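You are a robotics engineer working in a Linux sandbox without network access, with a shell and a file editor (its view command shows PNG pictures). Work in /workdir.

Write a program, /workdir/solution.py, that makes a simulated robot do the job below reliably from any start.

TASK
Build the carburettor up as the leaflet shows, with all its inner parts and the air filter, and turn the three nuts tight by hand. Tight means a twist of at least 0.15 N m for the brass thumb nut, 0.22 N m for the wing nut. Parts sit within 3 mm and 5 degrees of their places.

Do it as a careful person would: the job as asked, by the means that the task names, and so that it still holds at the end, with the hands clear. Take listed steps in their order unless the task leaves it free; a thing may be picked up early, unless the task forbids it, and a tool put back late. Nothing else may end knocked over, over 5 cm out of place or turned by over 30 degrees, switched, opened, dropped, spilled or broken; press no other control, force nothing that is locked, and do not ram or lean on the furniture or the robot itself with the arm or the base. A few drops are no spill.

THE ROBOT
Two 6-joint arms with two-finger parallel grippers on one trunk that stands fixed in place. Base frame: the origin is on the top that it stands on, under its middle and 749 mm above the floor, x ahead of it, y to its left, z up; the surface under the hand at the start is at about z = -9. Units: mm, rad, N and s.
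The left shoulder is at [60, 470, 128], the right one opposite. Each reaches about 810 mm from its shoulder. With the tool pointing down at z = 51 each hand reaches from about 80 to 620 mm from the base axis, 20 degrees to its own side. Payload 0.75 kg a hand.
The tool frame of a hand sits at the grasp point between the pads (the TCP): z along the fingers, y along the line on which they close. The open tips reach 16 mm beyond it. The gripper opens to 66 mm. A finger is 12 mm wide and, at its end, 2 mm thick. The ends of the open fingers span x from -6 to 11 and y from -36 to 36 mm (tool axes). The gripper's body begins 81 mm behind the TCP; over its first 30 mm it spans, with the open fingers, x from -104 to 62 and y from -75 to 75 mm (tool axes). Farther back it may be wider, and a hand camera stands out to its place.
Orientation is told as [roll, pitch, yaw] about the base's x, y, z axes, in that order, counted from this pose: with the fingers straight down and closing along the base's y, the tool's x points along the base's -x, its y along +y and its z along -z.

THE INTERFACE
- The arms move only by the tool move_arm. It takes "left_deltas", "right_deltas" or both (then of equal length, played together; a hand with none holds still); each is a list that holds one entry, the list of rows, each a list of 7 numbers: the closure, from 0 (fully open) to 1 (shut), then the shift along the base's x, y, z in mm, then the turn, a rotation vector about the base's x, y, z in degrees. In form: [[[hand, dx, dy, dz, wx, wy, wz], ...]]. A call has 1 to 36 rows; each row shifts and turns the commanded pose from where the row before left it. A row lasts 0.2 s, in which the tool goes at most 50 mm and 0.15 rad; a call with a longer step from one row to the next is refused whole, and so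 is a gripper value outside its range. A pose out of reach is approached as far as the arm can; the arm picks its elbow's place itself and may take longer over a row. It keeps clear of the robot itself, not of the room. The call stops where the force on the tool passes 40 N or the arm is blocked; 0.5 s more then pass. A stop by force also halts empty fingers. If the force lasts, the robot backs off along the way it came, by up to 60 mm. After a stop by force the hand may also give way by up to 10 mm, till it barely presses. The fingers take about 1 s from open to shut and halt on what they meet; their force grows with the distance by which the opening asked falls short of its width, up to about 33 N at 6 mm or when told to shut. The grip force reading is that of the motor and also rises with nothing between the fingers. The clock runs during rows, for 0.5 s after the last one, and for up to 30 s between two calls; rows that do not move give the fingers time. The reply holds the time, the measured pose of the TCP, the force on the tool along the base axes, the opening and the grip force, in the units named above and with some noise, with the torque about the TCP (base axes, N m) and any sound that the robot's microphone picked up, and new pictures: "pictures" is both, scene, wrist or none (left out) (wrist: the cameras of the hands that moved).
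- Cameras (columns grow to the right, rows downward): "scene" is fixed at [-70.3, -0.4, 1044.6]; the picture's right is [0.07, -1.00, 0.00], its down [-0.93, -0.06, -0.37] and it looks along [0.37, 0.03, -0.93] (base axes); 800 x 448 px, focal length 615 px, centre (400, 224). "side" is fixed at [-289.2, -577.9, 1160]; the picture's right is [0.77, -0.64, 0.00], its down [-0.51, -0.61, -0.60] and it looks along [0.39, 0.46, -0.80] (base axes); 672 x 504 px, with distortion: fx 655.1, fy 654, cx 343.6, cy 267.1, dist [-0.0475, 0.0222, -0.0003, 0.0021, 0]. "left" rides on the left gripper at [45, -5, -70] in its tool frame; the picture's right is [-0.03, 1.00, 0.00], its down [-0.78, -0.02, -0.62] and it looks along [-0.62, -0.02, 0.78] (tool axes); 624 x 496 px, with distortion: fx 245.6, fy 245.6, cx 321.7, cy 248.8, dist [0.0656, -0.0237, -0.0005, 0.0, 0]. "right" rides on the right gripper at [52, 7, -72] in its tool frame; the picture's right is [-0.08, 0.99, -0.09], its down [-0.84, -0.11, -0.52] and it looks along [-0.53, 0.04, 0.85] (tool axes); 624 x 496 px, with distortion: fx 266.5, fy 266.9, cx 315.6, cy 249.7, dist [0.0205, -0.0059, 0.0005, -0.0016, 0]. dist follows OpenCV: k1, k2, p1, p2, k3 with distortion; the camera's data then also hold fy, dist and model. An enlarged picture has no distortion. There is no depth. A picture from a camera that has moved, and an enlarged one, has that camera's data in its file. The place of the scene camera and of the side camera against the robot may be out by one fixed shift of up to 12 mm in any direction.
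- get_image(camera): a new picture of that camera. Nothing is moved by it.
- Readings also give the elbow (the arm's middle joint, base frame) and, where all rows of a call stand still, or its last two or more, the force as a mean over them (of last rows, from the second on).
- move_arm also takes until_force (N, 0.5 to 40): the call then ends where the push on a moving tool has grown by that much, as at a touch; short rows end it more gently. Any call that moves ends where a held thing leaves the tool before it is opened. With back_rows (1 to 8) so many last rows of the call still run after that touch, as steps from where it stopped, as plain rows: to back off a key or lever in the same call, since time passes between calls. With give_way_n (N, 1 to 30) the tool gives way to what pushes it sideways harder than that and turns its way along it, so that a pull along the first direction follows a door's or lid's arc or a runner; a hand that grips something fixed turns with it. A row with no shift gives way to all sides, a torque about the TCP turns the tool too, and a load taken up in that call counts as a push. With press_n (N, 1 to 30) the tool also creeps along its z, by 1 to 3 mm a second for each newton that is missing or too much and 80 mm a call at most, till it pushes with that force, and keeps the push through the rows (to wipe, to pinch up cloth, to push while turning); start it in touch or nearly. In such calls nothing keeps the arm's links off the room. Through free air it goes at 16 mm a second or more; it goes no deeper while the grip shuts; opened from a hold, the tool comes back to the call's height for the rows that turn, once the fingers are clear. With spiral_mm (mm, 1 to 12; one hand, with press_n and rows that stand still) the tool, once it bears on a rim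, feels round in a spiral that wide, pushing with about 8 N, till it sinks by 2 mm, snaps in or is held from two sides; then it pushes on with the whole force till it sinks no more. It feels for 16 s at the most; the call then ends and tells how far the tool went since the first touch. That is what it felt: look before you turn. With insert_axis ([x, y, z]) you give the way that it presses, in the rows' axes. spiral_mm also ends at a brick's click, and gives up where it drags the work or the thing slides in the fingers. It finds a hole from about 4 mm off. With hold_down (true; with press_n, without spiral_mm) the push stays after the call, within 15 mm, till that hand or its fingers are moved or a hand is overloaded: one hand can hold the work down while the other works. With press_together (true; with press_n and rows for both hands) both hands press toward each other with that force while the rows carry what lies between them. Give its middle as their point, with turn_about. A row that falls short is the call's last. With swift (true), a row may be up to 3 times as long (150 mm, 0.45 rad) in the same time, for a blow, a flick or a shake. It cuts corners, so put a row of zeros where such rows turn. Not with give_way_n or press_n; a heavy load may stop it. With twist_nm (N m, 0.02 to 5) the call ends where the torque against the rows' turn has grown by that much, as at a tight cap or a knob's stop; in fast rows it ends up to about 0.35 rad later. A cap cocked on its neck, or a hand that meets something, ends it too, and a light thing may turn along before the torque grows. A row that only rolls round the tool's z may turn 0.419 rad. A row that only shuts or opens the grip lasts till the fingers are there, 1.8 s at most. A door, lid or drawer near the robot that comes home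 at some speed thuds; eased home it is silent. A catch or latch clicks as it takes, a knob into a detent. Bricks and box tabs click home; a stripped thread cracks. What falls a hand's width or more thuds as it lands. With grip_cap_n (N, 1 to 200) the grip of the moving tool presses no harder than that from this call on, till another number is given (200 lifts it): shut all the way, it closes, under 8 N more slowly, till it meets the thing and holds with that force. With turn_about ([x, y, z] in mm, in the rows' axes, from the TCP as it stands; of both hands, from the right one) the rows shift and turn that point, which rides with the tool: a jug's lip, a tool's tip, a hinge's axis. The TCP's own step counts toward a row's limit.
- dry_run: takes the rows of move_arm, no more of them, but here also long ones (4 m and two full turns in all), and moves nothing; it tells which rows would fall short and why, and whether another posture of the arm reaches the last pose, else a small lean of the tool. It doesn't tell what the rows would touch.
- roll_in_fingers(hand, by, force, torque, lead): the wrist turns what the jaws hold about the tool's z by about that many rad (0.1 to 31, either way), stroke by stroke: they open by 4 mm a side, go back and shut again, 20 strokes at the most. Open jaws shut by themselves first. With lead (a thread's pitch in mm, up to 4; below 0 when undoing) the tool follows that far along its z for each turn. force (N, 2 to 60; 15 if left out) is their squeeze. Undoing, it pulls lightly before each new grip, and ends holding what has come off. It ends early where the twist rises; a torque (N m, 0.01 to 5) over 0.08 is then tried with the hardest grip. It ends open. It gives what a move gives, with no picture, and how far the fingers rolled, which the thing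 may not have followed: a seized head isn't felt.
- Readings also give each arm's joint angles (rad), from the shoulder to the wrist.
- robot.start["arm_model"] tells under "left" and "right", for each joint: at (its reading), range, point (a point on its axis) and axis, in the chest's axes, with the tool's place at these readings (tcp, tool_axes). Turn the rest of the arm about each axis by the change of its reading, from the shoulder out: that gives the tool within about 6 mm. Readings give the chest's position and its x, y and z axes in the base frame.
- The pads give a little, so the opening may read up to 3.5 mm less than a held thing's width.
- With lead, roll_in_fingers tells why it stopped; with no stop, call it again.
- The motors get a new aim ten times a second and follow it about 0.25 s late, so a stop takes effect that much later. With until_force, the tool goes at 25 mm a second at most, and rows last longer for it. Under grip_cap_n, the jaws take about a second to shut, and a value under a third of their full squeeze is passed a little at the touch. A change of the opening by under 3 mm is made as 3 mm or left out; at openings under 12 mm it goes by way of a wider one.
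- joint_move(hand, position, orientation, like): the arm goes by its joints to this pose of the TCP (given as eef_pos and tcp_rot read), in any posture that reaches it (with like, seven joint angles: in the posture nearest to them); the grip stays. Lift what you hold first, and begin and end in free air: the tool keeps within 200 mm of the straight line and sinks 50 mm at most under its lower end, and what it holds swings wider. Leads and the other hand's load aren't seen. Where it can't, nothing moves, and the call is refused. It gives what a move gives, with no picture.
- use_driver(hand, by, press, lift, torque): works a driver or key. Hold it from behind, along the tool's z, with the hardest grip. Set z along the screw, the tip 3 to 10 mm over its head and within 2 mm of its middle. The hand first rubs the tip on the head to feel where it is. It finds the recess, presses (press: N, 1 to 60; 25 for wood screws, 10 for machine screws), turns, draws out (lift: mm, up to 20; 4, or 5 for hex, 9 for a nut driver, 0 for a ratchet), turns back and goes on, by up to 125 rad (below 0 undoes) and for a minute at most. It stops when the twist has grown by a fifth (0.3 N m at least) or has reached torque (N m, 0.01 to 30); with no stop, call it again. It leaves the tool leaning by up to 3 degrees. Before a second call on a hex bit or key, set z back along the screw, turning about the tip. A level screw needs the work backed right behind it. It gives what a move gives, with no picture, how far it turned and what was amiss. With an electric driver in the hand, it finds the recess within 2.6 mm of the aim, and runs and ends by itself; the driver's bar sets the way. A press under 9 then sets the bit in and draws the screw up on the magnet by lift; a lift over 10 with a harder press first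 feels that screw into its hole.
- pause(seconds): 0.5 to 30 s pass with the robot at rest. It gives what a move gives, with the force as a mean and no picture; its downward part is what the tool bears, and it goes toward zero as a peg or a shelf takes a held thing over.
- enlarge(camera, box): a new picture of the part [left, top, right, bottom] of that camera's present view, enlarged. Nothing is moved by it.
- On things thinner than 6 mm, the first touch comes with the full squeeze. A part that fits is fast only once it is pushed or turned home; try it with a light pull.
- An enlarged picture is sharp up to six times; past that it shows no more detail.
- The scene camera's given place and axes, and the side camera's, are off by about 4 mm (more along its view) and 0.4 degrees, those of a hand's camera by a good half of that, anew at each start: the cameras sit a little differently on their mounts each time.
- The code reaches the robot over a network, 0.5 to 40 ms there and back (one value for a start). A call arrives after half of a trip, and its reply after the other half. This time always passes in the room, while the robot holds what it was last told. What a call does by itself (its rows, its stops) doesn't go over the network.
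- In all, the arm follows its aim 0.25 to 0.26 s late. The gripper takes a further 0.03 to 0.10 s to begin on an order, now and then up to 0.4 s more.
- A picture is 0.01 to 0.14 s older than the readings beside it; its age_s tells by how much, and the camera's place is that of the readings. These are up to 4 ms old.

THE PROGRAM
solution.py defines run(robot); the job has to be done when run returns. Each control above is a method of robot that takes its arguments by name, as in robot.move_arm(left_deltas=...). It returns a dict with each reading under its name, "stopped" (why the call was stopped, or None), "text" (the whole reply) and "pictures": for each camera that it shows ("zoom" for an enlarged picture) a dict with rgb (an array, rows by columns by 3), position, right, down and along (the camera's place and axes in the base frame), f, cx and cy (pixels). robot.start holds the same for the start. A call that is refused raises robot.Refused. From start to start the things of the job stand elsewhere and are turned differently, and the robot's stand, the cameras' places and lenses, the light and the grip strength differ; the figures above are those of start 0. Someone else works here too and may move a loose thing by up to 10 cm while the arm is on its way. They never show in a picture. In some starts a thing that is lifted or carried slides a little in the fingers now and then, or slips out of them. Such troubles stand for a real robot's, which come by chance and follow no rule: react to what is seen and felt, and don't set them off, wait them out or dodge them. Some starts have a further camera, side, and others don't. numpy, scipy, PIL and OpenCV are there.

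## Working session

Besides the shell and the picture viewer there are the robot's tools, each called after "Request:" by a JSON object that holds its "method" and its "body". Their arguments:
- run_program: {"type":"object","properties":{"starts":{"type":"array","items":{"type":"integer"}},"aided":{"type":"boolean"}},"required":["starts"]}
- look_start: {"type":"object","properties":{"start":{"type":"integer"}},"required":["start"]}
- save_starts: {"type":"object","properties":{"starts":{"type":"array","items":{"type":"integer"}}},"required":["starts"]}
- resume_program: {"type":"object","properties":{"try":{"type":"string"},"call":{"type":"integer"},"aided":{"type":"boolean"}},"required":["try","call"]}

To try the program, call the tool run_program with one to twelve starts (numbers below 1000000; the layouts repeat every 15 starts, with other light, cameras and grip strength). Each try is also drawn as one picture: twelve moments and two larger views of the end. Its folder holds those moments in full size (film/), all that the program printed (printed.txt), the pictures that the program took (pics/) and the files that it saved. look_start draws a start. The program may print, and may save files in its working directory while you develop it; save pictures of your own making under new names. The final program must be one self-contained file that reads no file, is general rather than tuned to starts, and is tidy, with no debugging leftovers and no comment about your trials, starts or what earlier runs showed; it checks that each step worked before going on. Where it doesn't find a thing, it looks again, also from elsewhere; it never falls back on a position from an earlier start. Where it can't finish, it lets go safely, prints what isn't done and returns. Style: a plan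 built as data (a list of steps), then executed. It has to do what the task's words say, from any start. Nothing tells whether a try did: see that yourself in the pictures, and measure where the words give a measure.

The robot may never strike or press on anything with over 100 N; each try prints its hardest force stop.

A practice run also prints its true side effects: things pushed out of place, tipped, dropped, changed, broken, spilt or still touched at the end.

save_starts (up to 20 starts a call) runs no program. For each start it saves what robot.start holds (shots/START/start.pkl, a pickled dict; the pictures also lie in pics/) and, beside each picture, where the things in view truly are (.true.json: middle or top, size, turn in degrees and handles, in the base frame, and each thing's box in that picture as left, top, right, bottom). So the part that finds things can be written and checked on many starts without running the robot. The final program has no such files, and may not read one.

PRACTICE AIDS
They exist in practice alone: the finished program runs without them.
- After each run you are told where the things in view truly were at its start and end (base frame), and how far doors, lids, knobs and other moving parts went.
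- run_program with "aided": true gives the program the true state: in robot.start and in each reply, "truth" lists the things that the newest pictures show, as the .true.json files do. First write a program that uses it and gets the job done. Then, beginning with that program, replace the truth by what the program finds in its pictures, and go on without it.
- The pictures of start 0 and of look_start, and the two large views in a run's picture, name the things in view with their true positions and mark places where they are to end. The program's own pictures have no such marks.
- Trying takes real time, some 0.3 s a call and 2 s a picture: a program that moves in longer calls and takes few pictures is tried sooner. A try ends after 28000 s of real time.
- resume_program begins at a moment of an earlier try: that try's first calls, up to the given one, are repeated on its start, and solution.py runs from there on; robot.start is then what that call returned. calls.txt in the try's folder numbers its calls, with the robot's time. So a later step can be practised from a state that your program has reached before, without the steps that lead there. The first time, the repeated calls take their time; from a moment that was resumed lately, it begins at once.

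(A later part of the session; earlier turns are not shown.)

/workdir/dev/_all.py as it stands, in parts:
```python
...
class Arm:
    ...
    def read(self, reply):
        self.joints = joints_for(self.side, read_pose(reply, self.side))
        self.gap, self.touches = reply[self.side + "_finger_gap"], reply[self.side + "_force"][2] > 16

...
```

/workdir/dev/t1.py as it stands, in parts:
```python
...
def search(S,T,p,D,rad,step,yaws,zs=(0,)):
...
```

```bash
cd /workdir && cat src/60*; cat src/40*
```

```text
# ---------------------------------------------------------------------------------------------
# The bench: what stands where, and the looks that tell it
# ---------------------------------------------------------------------------------------------

POSSIBLE, SURE, CLEAR, IN_USE = 0.25, 0.55, 0.72, 2.0
STOCK = {FILTER: 1, LID: 1, GASKET: 1, COVER: 1, RACK: 1, BOOSTER: 2, CHOKE: 2, STRAINER: 1,
         THUMB_NUT: 2, FLOAT: 1, WING_NUT: 1}
POLE = Solid([tube(-20, 60, 52), tube(0, 105, 33), tube(0, 500, 26, frame=pose((0, 0, 95), (0, -0.33, 0)))])
ARM_BASE = Solid([Prism(-20, 1, Outline(150, 102, x=-48)), Prism(0, 12, Outline(150, 102, 90, x=-48)),
                  tube(0, 85, 72), tube(0, 170, 50)])
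BULK = Solid([Prism(-200, -81, Outline(83, 75, x=-21)), Prism(-100, -56, Outline(24, 34, x=60)),
              Prism(-81, 16, Outline(22, 50, x=4))])


@dataclass(eq=False)
class Thing:
    """A loose part; the frame of one that is held is given in the tool's frame."""
    kind: Kind
    frame: np.ndarray
    likeness: float = 1.0
    grip: Grip = None


class Bench:
    def __init__(self, robot):
        self.robot = robot
        self.lenses = robot.start["pictures"]
        self.fixed = [name for name in ("scene", "side") if name in self.lenses]
        self.calibration = Calibration(robot.start)
        self.arms = {side: Arm(robot, side, self.calibration) for side in SHOULDERS}
        self.loose, self.seated = [], [(BODY, pose())]
        self.leaflet, self.bare_spots, self.failed_grasps, self.solids = [], [], [], {}
        self.unseen_height = 42.0
        self.fixtures = [(POLE, pose())] + [(ARM_BASE, upright(*place[:2])) for place in SHOULDERS.values()]

    @property
    def body(self):
        return self.calibration.body

    @property
    def scale(self):
        return round(self.calibration.scale, 3)

    @property
    def level(self):
        return self.body[2, 3] - BODY.levels[0] * self.scale

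    def solid(self, kind):
        if (kind, self.scale) not in self.solids:
            self.solids[kind, self.scale] = Solid(kind.prisms, self.scale)
        return self.solids[kind, self.scale]

    @property
    def assembly(self):
        """The body with the parts that are seated, and its pose."""
        stage = len(self.seated), self.scale
        if stage not in self.solids:
            prisms = [prism for kind, frame in self.seated for prism in moved(kind.prisms, frame)]
            self.solids[stage] = Solid(prisms, self.scale)
        return self.solids[stage], self.body

    def seat(self, step):
        return self.body @ scaled(dict(self.seated)[step.on] @ step.seat, self.scale)

    def middle(self, thing):
        return apply(thing.frame, self.solid(thing.kind).middle)

    def other(self, arm):
        return next(one for one in self.arms.values() if one is not arm)

    def things(self, but=None):
        """The solid and the pose of all that is known to stand on the bench."""
        loose = [(self.solid(one.kind), one.frame) for one in self.loose if one is not but]
        return loose + self.fixtures + self.leaflet + [self.assembly]

    def obstacles(self, arm):
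        return self.things() + [(BULK, self.other(arm).tool)]

    def room(self, points):
        """How far each point is from the things that stand on the bench."""
        return np.min([solid.distance(frame, points) for solid, frame in self.things()], axis=0)

    # Pictures

    def camera_frame(self, camera):
        mount = self.calibration.mount(camera)
        return self.arms[camera].tool @ mount if camera in self.arms else mount

    def enlarged(self, camera, corner, size):
        box = np.rint(np.r_[corner, corner + size]).astype(int).tolist()
        return self.robot.enlarge(camera=camera, box=box)["pictures"]["zoom"]

    def picture(self, camera, corner, size, pieces):
        """This part of a camera's view with the fingers masked, taken in so many pieces a side."""
        data = self.enlarged(camera, corner, size)
        if pieces > 1:
            piece = size / (pieces - 0.2)
            data = stitched(data, [self.enlarged(camera, corner + (size - piece) * k / (pieces - 1), piece)
                                   for k in np.ndindex(pieces, pieces)])
        picture = Picture(data, self.camera_frame(camera), camera)
        for arm in self.arms.values():
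            for finger in apply(arm.tool, Hand(arm.gap).fingers):
                for section in range(3):
                    picture.mask(finger[section:section + 2].reshape(-1, 3))
        return picture

    def look(self, camera, point, radius, pieces=1):
        """An enlarged picture of what lies within the radius of the point."""
        whole = Picture(self.lenses[camera], self.camera_frame(camera))
        size = whole.size * np.clip(2 * radius * whole.pixels_per_mm(point) / whole.size[1], 1 / 6, 1)
        corner = np.clip(whole.project(point) - size / 2, 0, whole.size - size)
        return self.picture(camera, corner, size, pieces)

    def overview(self, camera):
        """All that the camera sees, in one sharp picture."""
        return self.picture(camera, np.zeros(2), np.array(self.lenses[camera]["rgb"].shape[1::-1]), 3)

    def body_in(self, picture, doubt, others):
        """The body in a picture. Its flat top looks alike at two tilts, so a poor fit is tried at others."""
        solid, body = self.assembly
        doubts = [doubt] * 3 + [doubt / 200] * 3
        frames = [body @ upright(yaw=yaw) for yaw, in lattice((doubt / 140, 0.04))]
        found = locate(solid, frames, [picture], 2 * doubt, doubts, others, step=max(1.0, doubt / 6))
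        for reach in (8, 5, 3) if doubt > 3 else ():
            lean = 0.07 * (doubt > 7 and found.support < CLEAR)
            again = max((fit(solid, nudged(found.frame, np.r_[0, 0, 0, tilt, 0]), [picture], doubts, reach, others)
                         for tilt in lattice((lean, 0.07), (lean, 0.07))), key=attrgetter("support"))
            found = again if again.support > found.support - 0.02 else found
        return found

    def look_at_body(self, camera, point, radius, doubt=1.5, others=(), pieces=1, enough=0.6):
        """A look and the body as found in it. With enough support, that goes into the calibration."""
        picture, arm = self.look(camera, point, radius, pieces), self.arms.get(camera)
        found = self.body_in(picture, doubt, others)
        if found.support < (CLEAR if doubt > 3 else SURE):
            wider = self.body_in(picture, 1.5 * doubt + 4.25, others)
            found = wider if wider.support > found.support + 0.06 else found
        solid, body = self.assembly  #D
        dbg_pic(picture, [(solid, found.frame)], f"{camera} body {found.support:.2f} {difference(found.frame, body) * [1, 1, 1, 57, 57, 57]}", level=2)  #D
        if found.support > enough:
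            self.calibration.add(camera, picture, found, *((arm.joints, arm.moment) if arm else ()))
            if self.calibration.surprise > 25: dbg("  surprise", camera, self.calibration.surprise)  #D
        return picture, found

    def placed(self, camera, picture, found, others):
        """The picture with the pose that best suits both the calibration and the body found in it."""
        solid, body = self.assembly
        seen, picture.frame = inverse(picture.frame) @ found.frame, self.camera_frame(camera)
        close = fit(solid, picture.frame @ seen, [picture], [1] * 3 + [0.002] * 3, 1.3, others, body)
        dbg("  placed", camera, "%.2f %.2f" % (found.support, close.support), difference(close.frame, body) * [1, 1, 1, 57, 57, 57], level=2)  #D
        if close.support > found.support - 0.1:
            seen = inverse(picture.frame) @ close.frame
        picture.frame = body @ inverse(seen)
        return picture

    def looks_at_body(self, cameras, point, radius, others, pieces=1):
        """Looks that are placed by the body in them; if none shows it, they keep their own poses."""
        looks = [(camera, *self.look_at_body(camera, point, radius, 1.5, others, pieces)) for camera in cameras]
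        return ([self.placed(*look, others) for look in looks if look[2].support > 0.35]
                or [look[1] for look in looks])

    def look_at_fingers(self, arm):
        """Ties a hand's camera to its fingers."""
        picture = self.look(arm.side, apply(arm.tool, (3, 0, 4)), 42)
        picture.masked[:] = 0
        found = locate(Hand(arm.gap), [arm.tool], [picture], 12, [4] * 3 + [0.004] * 3, rise=9)
        dbg_pic(picture, [(Hand(arm.gap), found.frame)], f"fingers {found.support:.2f} {apply(inverse(arm.tool), found.frame[:3, 3])}")  #D
        if found.support > 0.5:
            self.calibration.add(arm.side, picture, found, fingers=True)

    # Finding things

    def find_body(self, pictures):
        area = at_height(lattice((300, 2.5), (400, 2.5)) + (250, 0), -5)
        found = [one for picture in pictures for one in candidates(picture, BODY, USUAL_SCALE, area, 12)]
        score, frame = max(found, key=itemgetter(0), default=(0, None))
        if score: dbg("body", score, frame[:3, 3], yaw_of(frame) / DEG)  #D
        if score > 0.35:
            self.calibration.begin(upright(*frame[:3, 3], yaw_of(frame)))
        return score > 0.35

    def find_leaflet(self, pictures):
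        """The leaflet stands behind the body and leans back; its foot is where the paper begins."""
        xs, ys, feet = np.arange(-400, 400, 5.0), np.arange(140, 400, 5.0), []
        ground = raised(self.body, self.level - self.body[2, 3])
        grid = apply(ground, np.stack(np.meshgrid(xs, ys, [0]), -1))
        for picture in pictures:
            paper = np.uint8(picture.share(grid, "paper") > 0.5)
            paper = cv2.morphologyEx(paper, cv2.MORPH_OPEN, np.ones((1, 41)), borderValue=0)
            rows = np.flatnonzero(paper.any(1))
            if len(rows) and rows[0] > 4:
                feet.append((ys[rows[0]] - 5, *xs[paper[rows[0]:rows[0] + 4].any(0)][[0, -1]]))
        if feet:
            foot, left, right = max(feet, key=lambda one: min(one[2] - one[1], 380) - one[0])
            board = Prism(0, 300, Outline((right - left) / 2 + 10, 60, y=60))
            self.leaflet = [(Solid([board]), ground @ pose(((left + right) / 2, foot, 0), (-20 * DEG, 0, 0)))]
        dbg("leaflet", feet)  #D

    def free_area(self, picture):
        """Points on the bench within reach that the picture shows."""
        area = at_height(lattice((430, 2.5), (640, 2.5)) + (170, 0), self.level)
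        area = area[np.min([norm(area - place, axis=1) for place in SHOULDERS.values()], axis=0) < 640]
        area = area[picture.cells(picture.project(area))[2] & (norm(area[:, :2], axis=1) > 55)]
        for solid, frame in [(Solid([Prism(-60, 25, DECK)], self.scale), self.body)] + self.leaflet:
            area = area[~solid.hides(frame, picture, area + (0, 0, 20))]
        return area

    def survey(self, pictures, kind, areas):
        """Where the pictures may show parts of this kind that aren't known yet, likeliest first.

        What a camera shows that isn't tied to the body is never taken as sure.
        """
        found = []
        for picture, area in zip(pictures, areas):
            for thing in self.loose:
                if thing.likeness > SURE:
                    corner = self.solid(thing.kind).skin.max(0) - self.solid(thing.kind).middle
                    local = apply(inverse(thing.frame), area) - self.solid(thing.kind).middle
                    area = area[Outline(*corner[:2], corner[:2].min()).distance(local) > 2]
            trust = 1.0 if self.calibration.knows(picture.camera) else SURE
            found += [Thing(kind, frame, trust * score) for score, frame in candidates(picture, kind, self.scale, area)]
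        places = np.array([self.middle(thing) for thing in found])
        best = peaks([thing.likeness - POSSIBLE for thing in found], places, 6, self.solid(kind).radius)
        return [found[k] for k in best]

    def blots(self, picture, area, kind):
        """Points where the bench shows something unknown that has this kind's colour and size."""
        solid, patches = self.solid(kind), area[:, None] + at_height(lattice((3, 3), (3, 3)), 0)
        shares = picture.share(patches, kind.colours) - picture.share(patches, "green")
        area, shares = area[shares > 0.35], shares[shares > 0.35]
        for other, frame in self.things():
            shares[other.hides(frame, picture, area, 6)] = 0
        return area[peaks(shares * on_bench(picture, area, solid.radius + 12) - 0.3, area, 3, 60)]

    def fallen(self, kind, frame, pictures, seat):
        """The likeliest pose in the pictures of a part that has fallen from the frame."""
        solid = self.solid(kind)
        middle, step, reach = apply(frame, solid.middle), 2.4 + solid.radius / 50, 110 - solid.radius
        half = max(middle[2] - self.level, 0) / 2 + 10
        places = lattice((reach, step), (reach, step), (half, step)) + (*middle[:2], self.level + half)
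        room = np.minimum(self.room(places), places[:, 2] - self.level)
        places = places[(room > -4) & (room < solid.radius + 3)]
        around = places[:, None] + 0.5 * solid.radius * lattice((1, 1), (1, 1), (1, 1))
        places = places[np.mean([picture.share(around, kind.colours) > 0 for picture in pictures], axis=0) > 0.5]
        twins = [one.frame for one in self.loose if one.kind is kind]
        twins += [self.body @ scaled(place, self.scale) for one, place in self.seated if one is kind]
        others = [(other, place) for other, place in self.things() if other.distance(place, [middle])[0] < 120]

        def odds(place):
            """How well this pose goes with the part's colour and with the things that are known."""
            core = apply(place, solid.core)
            if (norm((apply(place, solid.middle) - middle)[:2]) > 140
                    or any(norm(apply(twin - place, solid.middle)) < 8 for twin in twins)):
                return 0.0
            overlap = np.maximum(np.maximum(-self.room(core), self.level - core[:, 2]), 0).mean()
            share = np.mean([picture.share(core, kind.colours) for picture in pictures])
            return min(1.0, 0.5 + share) / (1 + overlap ** 2)

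        yaw = yaw_of(pose(turn=turn_between(frame[:3, 2], np.eye(3)[2])) @ frame)
        scores, frames = zip(*tumbled_poses(kind, solid, pictures, np.r_[places, [middle]], yaw, step), (0, seat))
        marks = np.array([np.r_[apply(place, solid.middle), place[:3, 2] * solid.radius] for place in frames])
        starts = [frames[k] for k in peaks(np.multiply(scores, list(map(odds, frames))), marks, 16, 8)]

        def refined(start):
            turns = ways_round(kind, 0.25) if kind.turns > 1 else [pose()]
            doubts = [4] * 3 + [0.2] * 3
            place = locate(solid, [start @ turn for turn in turns], pictures, 2, doubts, others, 3, 2).frame
            place = fit(solid, place, pictures, doubts, 2, others).frame
            supports = [fit(solid, place, [picture], [1] * 3 + [0.03] * 3, 1, others).support for picture in pictures]
            return Thing(kind, place, np.mean(supports) * odds(place))

        best = max(map(refined, starts + [seat, frame]), key=attrgetter("likeness"))
        rolled = [best.frame @ pose(solid.middle + (0, 0, shift), (k * np.pi / 2, 0, 0)) @ pose(-solid.middle)
                  for k, shift in ((1, 0), (2, 0), (3, 0), (2, 5), (2, -5))]
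        rivals = rolled + about_turns(kind, self.scale, best.frame)
        return max([best, *map(refined, rivals)], key=attrgetter("likeness"))

    def free_spots(self, radius):
        """Bare points of the bench with nothing within the radius."""
        return self.bare_spots[self.room(self.bare_spots) > radius]

    def take_stock(self, pictures):
        areas = [self.free_area(picture) for picture in pictures]
        for kind, count in STOCK.items():
            self.loose += self.survey(pictures, kind, areas)[:count]
            dbg(kind.name, [(round(t.likeness, 2), self.middle(t).round()) for t in self.loose if t.kind is kind])  #D
        spots = at_height(lattice((180, 15), (300, 15)) + (280, 0), self.level)
        discs = spots[:, None] + at_height(lattice((25, 5), (25, 5)), 0)
        self.bare_spots = spots[np.any([picture.share(discs, "green") > 0.95 for picture in pictures], axis=0)]
        self.bare_spots = self.free_spots(25)
        dbg("bare", len(self.bare_spots))  #D
        for picture in pictures: dbg_pic(picture, [(self.solid(t.kind), t.frame) for t in self.loose] + self.fixtures + self.leaflet, "stock")  #D


# ---------------------------------------------------------------------------------------------
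# Calibration: where the body, the cameras and the hands truly are
# ---------------------------------------------------------------------------------------------

UNKNOWNS = {
    "body": [30, 30, 20, 0, 0, 0.1],
    "scale": [0.03, 0, 0, 0, 0, 0],
    **{name: [8, 8, 8, 0.006, 0.006, 0.006] for name in ("scene", "side")},
    **{side: [4, 2.5, 3.5, 0.004, 0.004, 0.004] for side in SHOULDERS},
    **{side + " joints": [0.015, 0.015, 0.015, 0.04, 0.04, 0.04] for side in SHOULDERS},
}
PLAY = 0.001
USUAL_SCALE = 0.96


@dataclass(eq=False)
class Sighting:
    """The body (at scale 1) or a camera's own fingers, in that camera's frame."""
    camera: str
    seen: np.ndarray
    noise: np.ndarray
    joints: np.ndarray
    moment: int
    fingers: bool
    support: float
    slopes: np.ndarray = None


class Calibration:
    """Least squares over all sightings for the UNKNOWNS, with a Gaussian process for the play."""

    def __init__(self, start):
        self.mounts = {name: camera_pose(data) for name, data in start["pictures"].items()}
        for side in SHOULDERS:
            self.mounts[side] = inverse(read_pose(start, side)) @ self.mounts[side]
        self.prior = np.concatenate(list(UNKNOWNS.values())) ** 2
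        self.begin(upright(z=BODY.levels[0] * USUAL_SCALE))

    def begin(self, body):
        self.first_body, self.sightings = body, []
        self.state, self.spread, self.pulls = np.zeros(len(self.prior)), np.diag(self.prior), np.zeros((0, 6))

    def value(self, name, state=None):
        first = 6 * list(UNKNOWNS).index(name)
        return (self.state if state is None else state)[..., first:first + 6]

    @property
    def body(self):
        return nudged(self.first_body, self.value("body"))

    @property
    def scale(self):
        return USUAL_SCALE + self.value("scale")[0]

    def seen_by(self, camera, fingers=False):
        return [one for one in self.sightings if (one.camera, one.fingers) == (camera, fingers)]

    def knows(self, camera):
        """Tells whether this camera has been tied to the body."""
        return bool(self.seen_by(camera))

    def mount(self, camera):
        """A fixed camera in the base frame, a hand's camera in the tool's frame."""
        return nudged(self.mounts[camera], self.value(camera))

    def likeness(self, side, joints, moment):
        """How far each sighting shares its play with this posture at this moment."""
        return np.array([(one.camera == side) * (0.25 * (one.moment == moment) + 0.75 * np.exp(
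            -norm(one.joints - joints) / 1.5 - abs(one.moment - moment) / 40)) for one in self.sightings])

    def offsets(self, side, joints, moment):
        """True minus read joint angles."""
        play = self.likeness(side, joints, moment) @ self.pulls
        return self.value(side + " joints") + PLAY * play

    def error(self, sighting):
        camera = self.mount(sighting.camera)
        if sighting.fingers:
            return difference(camera @ sighting.seen, pose())
        if sighting.camera in SHOULDERS:
            joints = sighting.joints + self.value(sighting.camera + " joints")
            camera = tool_at(sighting.camera, joints) @ camera
        return difference(camera @ scaled(sighting.seen, self.scale), self.body)

    def play_slopes(self, sighting):
        if sighting.camera not in SHOULDERS:
            return np.zeros((6, 6))
        return self.value(sighting.camera + " joints", sighting.slopes) * PLAY

    def add(self, camera, picture, found, joints=np.zeros(6), moment=0, fingers=False):
        """Takes in a fit. If it contradicts what is known, it has to beat all earlier ones, and replaces them."""
        seen = scaled(inverse(picture.frame) @ found.frame, 1 if fingers else 1 / self.scale)
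        floor = [0.1] * 3 + ([0.02] * 3 if fingers else [0.002, 0.002, 0.001])
        new = Sighting(camera, seen, found.spread + np.diag(floor) ** 2, joints, moment, fingers, found.support)
        state, error, errors = self.state, self.error(new), []
        for step in np.eye(len(state)):
            self.state = state + 1e-5 * step
            errors.append(self.error(new))
        self.state, new.slopes = state, (errors - error).T / 1e-5
        play = self.play_slopes(new)
        expected = new.slopes @ self.spread @ new.slopes.T + play @ play.T + new.noise
        self.surprise = error @ np.linalg.solve(expected, error)  #D
        if error @ np.linalg.solve(expected, error) > 45:
            rivals = self.seen_by(camera, fingers)
            if new.support < max((one.support for one in rivals), default=0.64) + 0.08:
                return
            self.sightings = [one for one in self.sightings if one not in rivals]
        self.sightings = self.sightings[:30] + self.sightings[30:][-30:] + [new]
        self.solve()

    def solve(self):
        slopes = np.vstack([one.slopes for one in self.sightings])
        play = np.vstack([self.play_slopes(one) for one in self.sightings])
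        alike = [self.likeness(one.camera, one.joints, one.moment) for one in self.sightings]
        gain = (slopes * self.prior).T
        weights = np.linalg.inv(slopes @ gain + play @ play.T * np.kron(alike, np.ones((6, 6)))
                                + block_diag(*[one.noise for one in self.sightings]))
        for _ in range(3):
            errors = np.concatenate([self.error(one) for one in self.sightings])
            pulls = weights @ (slopes @ self.state - errors)
            self.state = gain @ pulls
        self.evidence = np.linalg.slogdet(weights)[1] - pulls @ (slopes @ self.state - errors)  #D
        self.spread = np.diag(self.prior) - gain @ weights @ gain.T
        self.pulls = (play * pulls[:, None]).reshape(-1, 6, 6).sum(1)
```

```bash
cd /workdir && grep -c "missed the \(thumb\|wing\)" runs/0[2-4]*/log.txt | grep -v ":0"; python - <<'E'
import glob,re
for f in sorted(glob.glob('runs/0[34]*/log.txt')):
    L=open(f).read().splitlines(); cur=None; out={}
    for l in L:
        m=re.search(r'\|STEP (\d+)',l)
        if m: cur=int(m.group(1))
        if cur in (12,13,16):
            if '  stroke' in l: out.setdefault(cur,[]).append(l.split(']')[1].split()[0])
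            if 'MISHAP' in l: out.setdefault(cur,[]).append('X')
    if out: print(f[5:17],' | '.join(f"{k}: "+' '.join(x[:4] for x in v) for k,v in out.items()))
E
```

```text
runs/023_start111/log.txt:2
runs/025_start12/log.txt:1
runs/025_start8/log.txt:2
runs/040_start175/log.txt:1
034_start156 12: 2.69 2.69 2.69 2.70 2.69 2.69 2.70 1.06 | 13: 2.69 2.68 2.69 2.69 2.69 2.69 2.69 0.32 | 16: X X X X X X
034_start158 12: 2.69 2.69 2.69 2.69 2.69 2.69 -0.5 | 13: 2.68 2.68 2.68 2.68 2.68 2.68 -0.6 | 16: 2.69 2.70 2.69 2.69 2.69 2.69 1.33 2.69 2.70 2.23
034_start160 12: X 2.68 2.69 2.68 2.69 2.69 2.68 2.68 2.44 -2.5 | 13: 2.69 2.70 2.70 2.69 2.70 2.69 2.70 2.15 | 16: 2.68 2.68 2.68 2.68 2.68 2.68 2.67 2.68 2.67 2.68 2.67 2.67 1.19
034_start162 12: 2.69 2.69 2.69 2.69 2.69 2.69 -1.7 | 13: 2.69 2.69 2.69 2.69 2.68 2.68 -0.6 | 16: 2.69 2.68 2.68 2.68 2.68 2.68 2.68 2.68 2.68 1.57
035_start156 16: X X X X X X
036_start150 12: 2.69 2.68 2.69 2.69 2.68 2.69 2.69 2.70 -1.5 | 13: 2.69 2.69 2.69 2.70 2.69 2.69 2.70 2.69 -1.3 | 16: 2.70 2.69 2.70 2.70 2.70 2.70 2.69 2.70 2.70 2.70 2.70 2.69 2.69 0.01
036_start151 12: 2.68 2.69 2.69 2.70 2.70 2.70 2.69 0.92 | 13: X X X X X 2.74 2.74 2.73 2.74 2.73 2.74 2.74 1.02 X
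036_start152 12: 2.68 2.69 2.69 2.69 2.69 2.69 2.69 -0.3 | 13: 2.69 2.68 2.68 2.68 2.69 2.68 2.68 0.10 | 16: 2.69 2.68 2.69 2.69 2.69 2.68 2.69 2.69 2.69 2.68 2.69 2.15
036_start153 12: 2.69 2.69 2.69 2.69 2.69 2.69 2.68 2.68 -0.9 | 13: 2.68 2.68 2.69 2.68 2.68 2.69 2.67 2.68 -1.1 | 16: 2.68 2.68 2.68 2.68 2.68 2.68 2.68 2.68 2.67 2.69 2.69 2.68 2.68 0.47
036_start154 12: 2.69 2.69 2.69 2.69 2.69 2.69 2.70 2.70 0.50 | 13: 2.69 2.69 2.68 2.68 2.69 2.69 2.69 2.69 0.22 | 16: 2.69 2.69 2.68 2.69 2.69 2.69 2.68 2.69 2.68 2.68 2.68 2.69 2.68 1.97
036_start155 12: 2.68 2.69 2.69 2.70 2.69 2.69 0.43 | 13: 2.69 2.69 2.69 2.69 2.69 2.69 -0.0 | 16: 2.68 2.68 2.68 2.68 2.68 2.68 2.68 2.68 2.68 2.69 0.47
036_start157 12: 2.70 2.69 2.70 2.70 2.70 2.69 2.69 -0.4 | 13: 2.69 2.69 2.69 2.68 2.69 2.69 2.69 -0.7 | 16: 2.68 2.68 2.68 2.68 2.68 2.68 2.69 2.68 2.68 2.68 2.68 1.90
036_start159 12: 2.69 2.69 2.69 2.70 2.69 2.69 1.51 | 13: 2.69 2.69 2.69 2.69 2.69 2.69 1.46 | 16: 2.69 2.68 2.67 2.68 2.68 2.67 2.68 2.67 2.68 2.68 1.25
037_start161 12: X 2.69 | 13: 2.70 | 16: X X X X X X
037_start163 12: X 2.69 | 13: 2.69 | 16: X X X X X X
037_start171 12: 2.69 | 13: X X X X X X
040_start166 12: 2.69 2.69 2.69 2.69 2.69 2.69 1.44 | 13: 2.67 2.67 2.67 2.67 2.66 2.68 1.37 | 16: 2.70 2.71 2.71 2.71 2.71 2.70 2.71 2.71 2.70 2.70 2.29
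040_start173 12: 2.69 2.69 2.69 2.69 2.69 2.69 -0.4 | 13: 2.68 2.69 2.69 2.68 2.68 2.68 -1.2 -2.5 | 16: 2.69 2.69 2.69 2.69 2.69 2.69 2.69 2.68 2.69 2.58
040_start175 12: 2.70 2.70 2.69 2.70 2.69 2.70 2.69 2.69 -2.1 | 13: 2.70 2.70 2.70 2.70 2.71 2.69 2.70 2.70 -2.4 | 16: X 2.70 2.72 2.72 2.72 2.73 2.72 2.72 2.73 2.72 2.72 2.73 2.73 1.46
040_start176 12: 2.69 2.69 2.69 2.69 2.69 2.69 2.13 | 13: X 2.69 2.67 2.69 2.69 2.69 2.69 1.81 | 16: 2.68 2.68 2.69 2.68 2.68 2.68 2.68 2.69 2.68 2.68 1.98
040_start179 12: 2.68 2.68 2.69 2.69 2.68 2.69 2.68 2.68 0.20 | 13: 2.69 2.69 2.69 2.69 2.68 2.69 2.69 2.70 0.13 | 16: 2.69 2.69 2.69 2.69 2.69 2.69 2.70 2.70 2.71 2.70 2.70 2.69 2.70 0.45
040_start186 12: 2.69 2.69 2.69 2.69 2.69 2.69 2.68 0.85 | 13: 2.67 2.68 2.68 2.68 2.68 2.67 2.68 0.08 | 16: 2.70 2.67 2.68 2.67 2.68 2.67 2.67 2.68 2.67 2.67 2.68 2.67 -0.4
040_start191 12: 2.67 2.68 2.67 2.69 2.68 2.67 1.81 | 13: 2.69 2.68 2.67 2.67 2.67 2.67 1.34 | 16: 2.68 2.68 2.69 2.69 2.69 2.68 2.69 2.69 2.69 2.69 1.79
```

```bash
cd /workdir && for r in runs/047_*; do echo "== $r"; cat $r/printed.txt | cut -c1-110 | sort | uniq -c; done | grep -v "tight at\|built up"; python - <<'E'
import glob
for f in sorted(glob.glob('/workdir/runs/04[23457]*/calls.txt')):
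    L=[l.split() for l in open(f)]; t=[float(l[1]) for l in L]; runs=[]; n=0
    for i in range(1,len(L)):
        if L[i][3]=='move_arm' and t[i]-t[i-1]<0.95: n+=1
        else:
            if n>=13: runs.append((i,n))
            n=0
    print(f[14:26],len(L),runs)
E
```

```text
== runs/047_start241
      1 Trouble: the fuel strainer does not go in.
== runs/047_start242
== runs/047_start244
== runs/047_start245
== runs/047_start247
      1 Trouble: the filter lid is not where it was.
== runs/047_start248
== runs/047_start250
== runs/047_start252
      1 Trouble: the right arm did not get there (stopped in row 5 (right hand): the held thing left the tool; the com
== runs/047_start253
      1 Not done: thumb nut, filter element, filter lid, wing nut.
      1 The thumb nut has left the fingers over its seat.
      1 Trouble: the fingers missed the thumb nut.
      3 Trouble: the right arm did not get there (stopped in row 6 (right hand): the held thing left the tool; the com
      2 Trouble: the right arm did not get there (stopped in row 8 (right hand): the held thing left the tool; the com
== runs/047_start254
042_start195 1180 []
042_start199 1271 [(1265, 15)]
042_start202 1104 []
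042_start208 1275 []
043_start196 821 []
043_start197 994 []
043_start198 1138 []
043_start200 1025 []
043_start201 1067 []
043_start204 1140 []
043_start206 1305 []
043_start209 684 []
044_start196 279 []
044_start209 672 []
044_start211 151 []
044_start220 137 []
044_start224 131 []
044_start239 166 []
045_start196 97 []
045_start209 231 []
047_start241 1251 [(869, 15)]
047_start242 1031 [(799, 15)]
047_start244 1023 []
047_start245 976 []
047_start247 1113 [(705, 13)]
047_start248 1003 [(724, 14)]
047_start250 1097 []
047_start252 1115 []
047_start253 1073 [(756, 15), (781, 15), (819, 15), (868, 15)]
047_start254 1028 []
```

```bash
cd /workdir && python - <<'E'
import glob,re
for f in sorted(glob.glob('runs/0[34]*/log.txt')):
    L=open(f).read().splitlines()
    for i,l in enumerate(L):
        if 'TEXT' in l and 'TEXT None' not in l:
            why='left' if 'held thing' in l else 'twist' if ('twist' in l or 'torque' in l) else l[12:70]
            prev=[x for x in L[max(0,i-30):i] if ' follow ' in x][-1:]
            nxt=[x for x in L[i:i+80] if ' follow ' in x][:2]
            g=lambda x:(re.search(r'miss (\[.*?\])',x).group(1),re.search(r'aim (\[.*?\])',x).group(1))
            if len(nxt)==2: print(f[5:17],l.split('|')[1],why,'miss',g(nxt[0])[0],'then aim',g(nxt[1])[1],'miss',g(nxt[1])[0])
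E
```

```text
034_start156 736 twist miss [-0.19 -1.26 -3.77] then aim [ 0.44 0.92 3.33 5.67 -3.4 -0.14] miss [-0.28 -0.4 0.1 ]
034_start156 878 twist miss [-0.06 0.9 -2.63] then aim [ 0.36 -0.52 2.43 -3.02 -2.31 0.03] miss [-0.88 -0.53 -4.12]
034_start156 956 left miss [-0.17 -0.77 -4.99] then aim [ 0.51 0.17 4.48 6.28 -4.19 0.95] miss [ 0.13 -0.31 -1.16]
034_start156 1058 left miss [-0.28 -0.47 -1.14] then aim [ 0.03 0.27 1.07 -3.12 -3.43 -0.29] miss [-0.87 1. 1.23]
034_start158 527 left miss [-0.52 -0.43 -4.2 ] then aim [ 0.32 0.35 3.71 4.16 -1.53 0.64] miss [ 0.23 0.22 -3.95]
034_start158 738 twist miss [ 0.27 0.19 -2.78] then aim [-0.18 -0.33 2.51 3.86 -2.09 -0.06] miss [ 2.98 -0.89 1.02]
034_start158 872 twist miss [ 0.05 0.81 -1.96] then aim [ 0.29 -0.43 1.78 -3.36 -2.23 -0. ] miss [ 1.95 -1.89 -1.71]
034_start158 1108 twist miss [ 0.1 0.66 -1.31] then aim [ 0.2 -0.44 1.19 -2.11 -0.86 -0.02] miss [-0.92 -0.98 -1.41]
034_start158 1154 twist miss [ 0.12 0.28 -3.08] then aim [ 0.05 -0.05 2.75 -5.81 -2.4 -0.07] miss [-0.93 -1.71 -0.5 ]
034_start160 681 left miss [-0.34 1.22 -3.52] then aim [ 0.18 -1.03 3.2 -4.21 -0.61 -0.03] miss [-0.12 -0.97 1.56]
034_start160 835 twist miss [-0.71 1.39 -2.8 ] then aim [ 0.64 -1.15 2.5 -4.58 -2.31 -0.04] miss [-0.32 -0.53 -1.09]
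034_start160 852 twist miss [-0.73 0.08 -2.13] then aim [-0. -0. 0.01 -0.17 -0.13 0.08] miss [ 2.44 1.52 -4.91]
034_start160 1001 twist miss [-0.67 1.55 -1.62] then aim [ 0.84 -1.17 1.44 -2.17 -1.54 -0. ] miss [ 0.55 2.1 -1.65]
034_start160 1341 twist miss [-0.25 0.64 -3.26] then aim [ 0.24 -0.51 3.07 -2.92 -1.29 -0.01] miss [-9.85 -1.52 1.53]
034_start162 652 twist miss [ 0.18 -0.81 -4.22] then aim [ 0.13 0.43 3.8 5.33 -3.46 -0.25] miss [ 0.59 0.14 -0.56]
034_start162 779 twist miss [ 0.54 0.18 -2.42] then aim [-0.08 0.13 2.35 -0.25 -0.07 -0.01] miss [ 2.13 -0.73 -0.94]
034_start162 1018 EXT stopped in row 12 (left hand): the force on the tool p miss [ 0.51 0.93 -4.03] then aim [ 0.74 -0.16 3.59 -11.41 -1.96 -2.06] miss [-1. 3.95 1.3 ]
036_start150 813 twist miss [-0.52 -1.46 -2.43] then aim [ 0.61 1.26 2.2 2.89 -2.18 -0.17] miss [ 0.84 -0.35 -2.53]
036_start150 992 twist miss [-0.85 0.52 -2.98] then aim [ 0.5 -0.71 2.92 2.55 1.84 0.03] miss [ 2.76 0.17 -1.37]
036_start150 1309 twist miss [ 0.17 0.92 -4.27] then aim [ 0.29 -0.64 4.2 3.75 1.81 0.07] miss [8.38 5.23 4.28]
036_start151 575 left miss [ 0.65 1.89 -6.16] then aim [0. 0. 0. 0. 0. 0.] miss [-0.91 -0.38 -4.1 ]
036_start151 1258 left miss [-0.17 -0.77 -2. ] then aim [ 0.21 0.7 -0. -0.03 -0.01 -0. ] miss [-1.57 1.24 -4.1 ]
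036_start151 1343 twist miss [-0.17 -0.98 -4.44] then aim [ 0.23 0.73 3.85 5.62 -1.42 0.07] miss [0.83 0.9 1.95]
036_start151 1589 left miss [ 0.68 0.34 -0.52] then aim [-0.16 0.12 0.33 -2.89 -2.4 0.21] miss [-0.45 -0.61 -1.91]
036_start151 1686 twist miss [ 0.98 0.82 -3.02] then aim [ 2.23 1.08 2.9 -9.79 8.53 -6.51] miss [-1.74 -0.41 -1.53]
036_start152 651 twist miss [ 0.05 -1.47 -2.75] then aim [ 0.44 1.21 0.38 -0.54 0.21 -0. ] miss [ 0.77 -0.86 -2.54]
036_start152 781 twist miss [-1.07 0.67 -2. ] then aim [ 0.56 -0.84 1.85 -2.1 -1.09 -0.03] miss [ 0.12 -0.7 1.75]
036_start152 1019 twist miss [-0.36 -0.06 -1.59] then aim [ 0.03 0.02 1.43 -4.86 -1.62 -0.09] miss [-1.91 -0.62 -1.03]
036_start153 623 twist miss [-0.63 -0.14 -2.32] then aim [ 0.2 0.3 2.12 2.39 -1.15 0.07] miss [ 0.33 -0.73 -0.97]
036_start153 788 twist miss [-0.91 0.23 -3.22] then aim [ 0.25 -0.41 2.87 -7.5 -4.84 0.01] miss [0.4 0.68 0.36]
036_start153 1049 twist miss [-0.09 1.08 -2.46] then aim [ 0.35 -0.78 2.12 -7.11 -3.2 0. ] miss [-1.23 -2.52 0.65]
036_start154 626 twist miss [ 0.29 0.36 -4.29] then aim [-0.25 -0.44 4. 1.97 -1.2 -0.04] miss [ 0.25 -1.86 -0.12]
036_start154 812 twist miss [-0.13 0.48 -2.78] then aim [ 0.15 -0.28 2.51 -5.43 -4.3 0.12] miss [ 0.39 -1.65 -0.79]
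036_start154 1109 twist miss [-0.22 -1. -1.98] then aim [-0.34 0.71 1.9 -1.55 -0.78 0.03] miss [-1.07 1.71 -0.37]
036_start155 741 twist miss [-0.24 -0.04 -2.64] then aim [-0.06 0.03 2.29 6.96 -4.08 -0.24] miss [ 0.53 -0.7 -1.39]
036_start155 872 twist miss [-0.38 0.32 -3.34] then aim [ 0.22 -0.27 3.11 -3.65 -2.33 -0.06] miss [0.49 0.54 0.53]
036_start155 1109 twist miss [-0.58 1.43 -2.95] then aim [ 0.62 -1.19 2.64 -6.29 -2.65 -0.12] miss [-2.31 -1.66 -0.24]
036_start157 87 T stopped in row 12 (left hand): it sank and bears again,  miss [-3.74 -1.51 -2.51] then aim [ 0.18 -0.28 2.17 -2.75 -1.26 -0.06] miss [ 2.87 0.64 -0.82]
036_start157 304 XT stopped in row 12 (left hand): it sank and bears again, miss [-1.12 0.91 -1.99] then aim [ 0.64 -0.99 1.76 -2.51 -1.15 -0.07] miss [ 0.61 0.42 -0.9 ]
036_start157 924 twist miss [ 0.37 -0.04 -3.15] then aim [-0.12 0.17 3.11 1.78 1.11 0.04] miss [-0.04 -1.23 -1.21]
036_start157 1072 twist miss [-0.35 1.19 -3.08] then aim [ 0.63 -0.64 2.74 -6.11 -4.21 -0.21] miss [ 0.11 -0.3 1.72]
036_start157 1320 twist miss [-0. 0.3 -3.25] then aim [ 1.77 0.99 2.84 -11.23 2.34 -6.48] miss [-1.19 6.87 -2.33]
036_start159 780 twist miss [-0.4 -0.9 -2.85] then aim [ 0.43 0.73 2.6 3.64 -1.85 0.06] miss [ 1.86 -0.57 -1.88]
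036_start159 929 twist miss [ 0.91 -0.44 -2.39] then aim [-0.53 0.81 2.11 -6.82 -4.44 -0.02] miss [1.52 2.87 1.47]
036_start159 1167 twist miss [-0.09 0.16 -4.7 ] then aim [ 1.82 0.21 1.38 -0.55 4.89 -6.05] miss [-2.07 2.31 0.84]
037_start163 326 XT stopped in row 12 (right hand): it sank and bears again miss [ 0.13 -1.24 -3.37] then aim [ 0.13 0.92 3.03 7.95 -0.18 -0.87] miss [0.56 1.41 1.63]
037_start164 66 T stopped in row 24 (right hand): the force on the tool pa miss [-2.8 0.3 -2.5] then aim [ 0.01 0.01 -0.01 -0.08 0.05 -0.02] miss [-4.23 4.24 0.46]
037_start164 213 XT stopped in row 5 (left hand): the force on the tool pas miss [ 0.53 -12.59 8.15] then aim [ -0.95 9.62 -5.25 23.7 -34.44 7.67] miss [ 1.67 3. -2.49]
037_start164 675 XT stopped in row 9 (right hand): the arm was blocked (han miss [ 2.2 -4.6 -6.3] then aim [ 0.16 5.24 -8.3 -12.1 -11.99 47.09] miss [-1.55 -3.35 1.8 ]
037_start171 910 left miss [ 1.59 0.34 -3.03] then aim [ 0.09 -1. 2.28 5.22 -1.56 1.77] miss [0.52 0.23 1.43]
037_start171 2494 EXT stopped in row 14 (right hand): the force on the tool  miss [-3.08 0.93 0.25] then aim [ 2.16 -0.63 -0.24 -0.65 -0.98 -1.93] miss [-3.42 1.92 26.7 ]
037_start171 2498 EXT stopped in row 13 (right hand): the force on the tool  miss [-2.58 0.83 -0.25] then aim [ 1.86 -0.6 0.25 1.2 6.63 -1.88] miss [-3.12 1.62 24.8 ]
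037_start171 2502 EXT stopped in row 14 (right hand): the force on the tool  miss [-2.38 1.03 -0.45] then aim [ 1.65 -0.84 0.36 1.42 -0.97 -1.11] miss [-2.22 0.52 26.5 ]
040_start166 729 twist miss [-0.69 -0.25 -1.91] then aim [ 0.11 0.39 -0.66 1.07 -0.3 0.01] miss [-0.07 0.69 -6.61]
040_start166 871 twist miss [-0.08 -0.33 -0.62] then aim [ 1.61 1.47 0.32 -18.45 1.63 -5.57] miss [ 1.22 2.01 -0.61]
040_start166 1107 twist miss [ 0.98 0.63 -2.08] then aim [ 0. -0.14 1.82 -2.56 -1.3 0.11] miss [-5.07 -0.08 0.16]
040_start173 660 twist miss [ 0.28 -0.37 -2.91] then aim [ 0.03 0.1 2.62 4.99 -2.63 -0.05] miss [-2.3 -1.41 -2.02]
040_start173 798 twist miss [-0.6 1.36 -1.9 ] then aim [ 0.73 -1.11 1.76 -1.01 -0.54 -0.01] miss [ 2.49 0.02 -1.57]
040_start173 812 twist miss [-0.08 0.17 -2.94] then aim [ 0.03 0.01 2.62 -5.89 -3.54 -0.11] miss [-1.12 -0.91 0.96]
040_start173 1125 twist miss [-0.19 1.4 -2.74] then aim [ 0.51 -1.06 2.46 -5.47 -2.04 -0.11] miss [-0.23 0.09 0.02]
040_start175 689 twist miss [-0.93 0.76 -2.96] then aim [ 0.05 0.05 0.27 -0.24 0.15 0.02] miss [ 1.65 1.38 -3.19]
040_start175 878 twist miss [ 0.27 0.91 -3.12] then aim [ 0.16 -0.21 2.69 -10.15 -7.13 -0.01] miss [-2.2 3.11 0.95]
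040_start175 1296 twist miss [-0.3 0.3 -2.38] then aim [ 0.96 0.04 2.3 -2.25 2.71 -2.62] miss [ 3.67 -0.42 0.36]
040_start176 589 twist miss [-0.43 -1.1 -3.6 ] then aim [ 0.5 0.78 3.21 7.36 -4.42 0.03] miss [ 0.57 -0.23 -0.08]
040_start176 820 twist miss [-1. 1.28 -2.58] then aim [ 0.67 -1.14 2.14 -9.73 -5.6 -0.02] miss [ 1.75 -1.28 0.67]
040_start176 1086 twist miss [-0.6 0.09 -3.15] then aim [ 0.74 -0.87 3.03 -2.56 -2.73 -6.42] miss [-0.11 -0.41 -3.66]
040_start178 79 T stopped in row 12 (left hand): it sank and bears again,  miss [ 1.38 2.4 -2.12] then aim [ 0.61 -1.48 1.77 -1.36 -0.15 -0.3 ] miss [ 0.61 -0.56 -1.59]
040_start179 751 twist miss [-0.31 0.93 -1.36] then aim [0.03 0.01 0.04 0.01 0.15 0.02] miss [ 0.1 1.99 -3.08]
040_start179 907 twist miss [ 0.16 -0.22 -1.49] then aim [-0.14 0.52 1.18 -5.37 -1.91 -0.32] miss [0.43 1.6 0.49]
040_start179 1188 twist miss [-0.31 0.84 -1.71] then aim [ 0.35 -0.66 1.53 -5.17 -0.04 -0.32] miss [-1.05 -1.83 -1.15]
040_start186 613 left miss [-0.15 -0.76 -6.02] then aim [ 0.28 0.37 5.11 8.39 -4.1 0.43] miss [-2.24 3.75 0.51]
040_start186 615 left miss [-0.15 -0.76 -6.02] then aim [ 0.28 0.37 5.11 8.39 -4.1 0.43] miss [-2.24 3.75 0.51]
040_start186 901 twist miss [ 0.45 -0.24 -2.02] then aim [-0.01 -0.02 1.92 0.11 -0.13 -0. ] miss [ 2.4 -0.81 1.04]
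040_start186 1059 twist miss [-1.08 1.86 -3.25] then aim [ 1.07 -1.49 2.87 -7. -5.09 0.01] miss [ 0.36 -3.23 0.76]
040_start186 1368 twist miss [-0.38 -0.86 -0.5 ] then aim [-0.25 0.51 0.5 -0.1 -0.06 -0. ] miss [-0.69 -1.12 -2.19]
040_start186 1381 twist miss [ 0.16 1.42 -3.73] then aim [ 0.34 -0.77 3.04 -14.31 -7.31 0.11] miss [-1.34 -2.76 3.48]
040_start191 81 T stopped in row 12 (left hand): it sank and bears again,  miss [ 0.11 0.29 -1.6 ] then aim [ 0.06 -0.15 1.41 -1.46 -0.57 0. ] miss [ 0.75 1.13 -2.47]
040_start191 222 XT stopped in row 12 (left hand): it sank and bears again, miss [ 0.26 1.01 -2.66] then aim [ 0.25 -0.51 2.21 -5.2 -2.11 -0.11] miss [ 2.33 0.48 -1.95]
040_start191 327 XT stopped in row 12 (left hand): it sank and bears again, miss [-0.99 0.63 -2.05] then aim [ 0.33 -0.8 1.92 0.4 0.18 0. ] miss [-1.09 -0.46 -7.87]
040_start191 861 twist miss [-1.35 0.26 -1.83] then aim [ 0.21 0.32 1.62 4.21 -2.59 0.02] miss [-5.22 6.54 -1.58]
040_start191 992 twist miss [-0.54 1.87 -2.98] then aim [ 3.36 0.1 2.56 -12.54 6.86 -10.09] miss [ 5.21 -3.08 2.21]
040_start191 1344 twist miss [-0.13 -0.77 -3.91] then aim [-2.23 0. 14.42 -1.05 -8.56 -8.26] miss [ 6.34 3.51 -5.58]
044_start209 241 left miss [ 0.94 -0.83 -2.12] then aim [-1.43 0.73 1.92 3.83 0.17 -3.73] miss [-1.9 -0.18 -0.16]
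044_start209 292 left miss [ 0.67 -1.06 -2.29] then aim [-1.07 0.91 2. 4.52 0.41 -2.69] miss [-1.86 1.27 -0.24]
044_start209 343 left miss [ 0.76 -0.26 -0.13] then aim [-1.25 0.02 0.03 3.32 -1.61 -1.99] miss [-1.31 -0.26 -0.57]
044_start209 382 left miss [-0.09 -0.9 -5.25] then aim [ 0.41 1.64 1.32 1.66 -1.41 0.41] miss [ 0.17 -0.02 -5.77]
044_start211 123 XT stopped in row 12 (right hand): it sank and bears again miss [ 0.26 -0.07 -4.66] then aim [0. 0. 0. 0. 0. 0.] miss [-1.12 0.66 0.05]
```

```bash
cd /workdir && grep -l "nut has left the fingers over" runs/*/printed.txt; grep -h "TEXT" runs/040*/log.txt | grep -v "TEXT None" | cut -c1-330 | awk -F'|' '{print $3}' | sed 's/[0-9.]\+/N/g' | sort | uniq -c | sort -rn | head
```

```text
runs/040_start179/printed.txt
runs/040_start186/printed.txt
runs/042_start208/printed.txt
runs/047_start253/printed.txt
     16     TEXT stopped in row N (left hand): the torque grew by the amount asked; the commanded pose is now the measured one ['stopped in row N (left hand): the torque grew by the amount asked; the commanded pose is now the measured one']
      7     TEXT stopped in row N (right hand): the torque grew by the amount asked; the commanded pose is now the measured one ['stopped in row N (right hand): the torque grew by the amount asked; the commanded pose is now the measured one']
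      2     TEXT stopped in row N (right hand): the held thing left the tool; the commanded pose is now the measured one ['stopped in row N (right hand): the held thing left the tool; the commanded pose is now the measured one']
      1     TEXT stopped in row N (left hand): it sank and bears again, or is held from two sides; the commanded pose is now the measured one ['the left tool went since the first touch: [N, N, -N]', 'stopped in row N (left hand): it sank and bears again, or is held from two sides; the commanded pose is now the measured one
      1     TEXT stopped in row N (left hand): it sank and bears again, or is held from two sides; the commanded pose is now the measured one ['the left tool went since the first touch: [N, -N, -N]', 'stopped in row N (left hand): it sank and bears again, or is held from two sides; the commanded pose is now the measured on
      1     TEXT stopped in row N (left hand): it sank and bears again, or is held from two sides; the commanded pose is now the measured one ['the left tool went since the first touch: [-N, N, -N]', 'stopped in row N (left hand): it sank and bears again, or is held from two sides; the commanded pose is now the measured one
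      1     TEXT stopped in row N (left hand): it sank and bears again, or is held from two sides; the commanded pose is now the measured one ['the left tool went since the first touch: [-N, N, -N]', 'stopped in row N (left hand): it sank and bears again, or is held from two sides; the commanded pose is now the measured o
```

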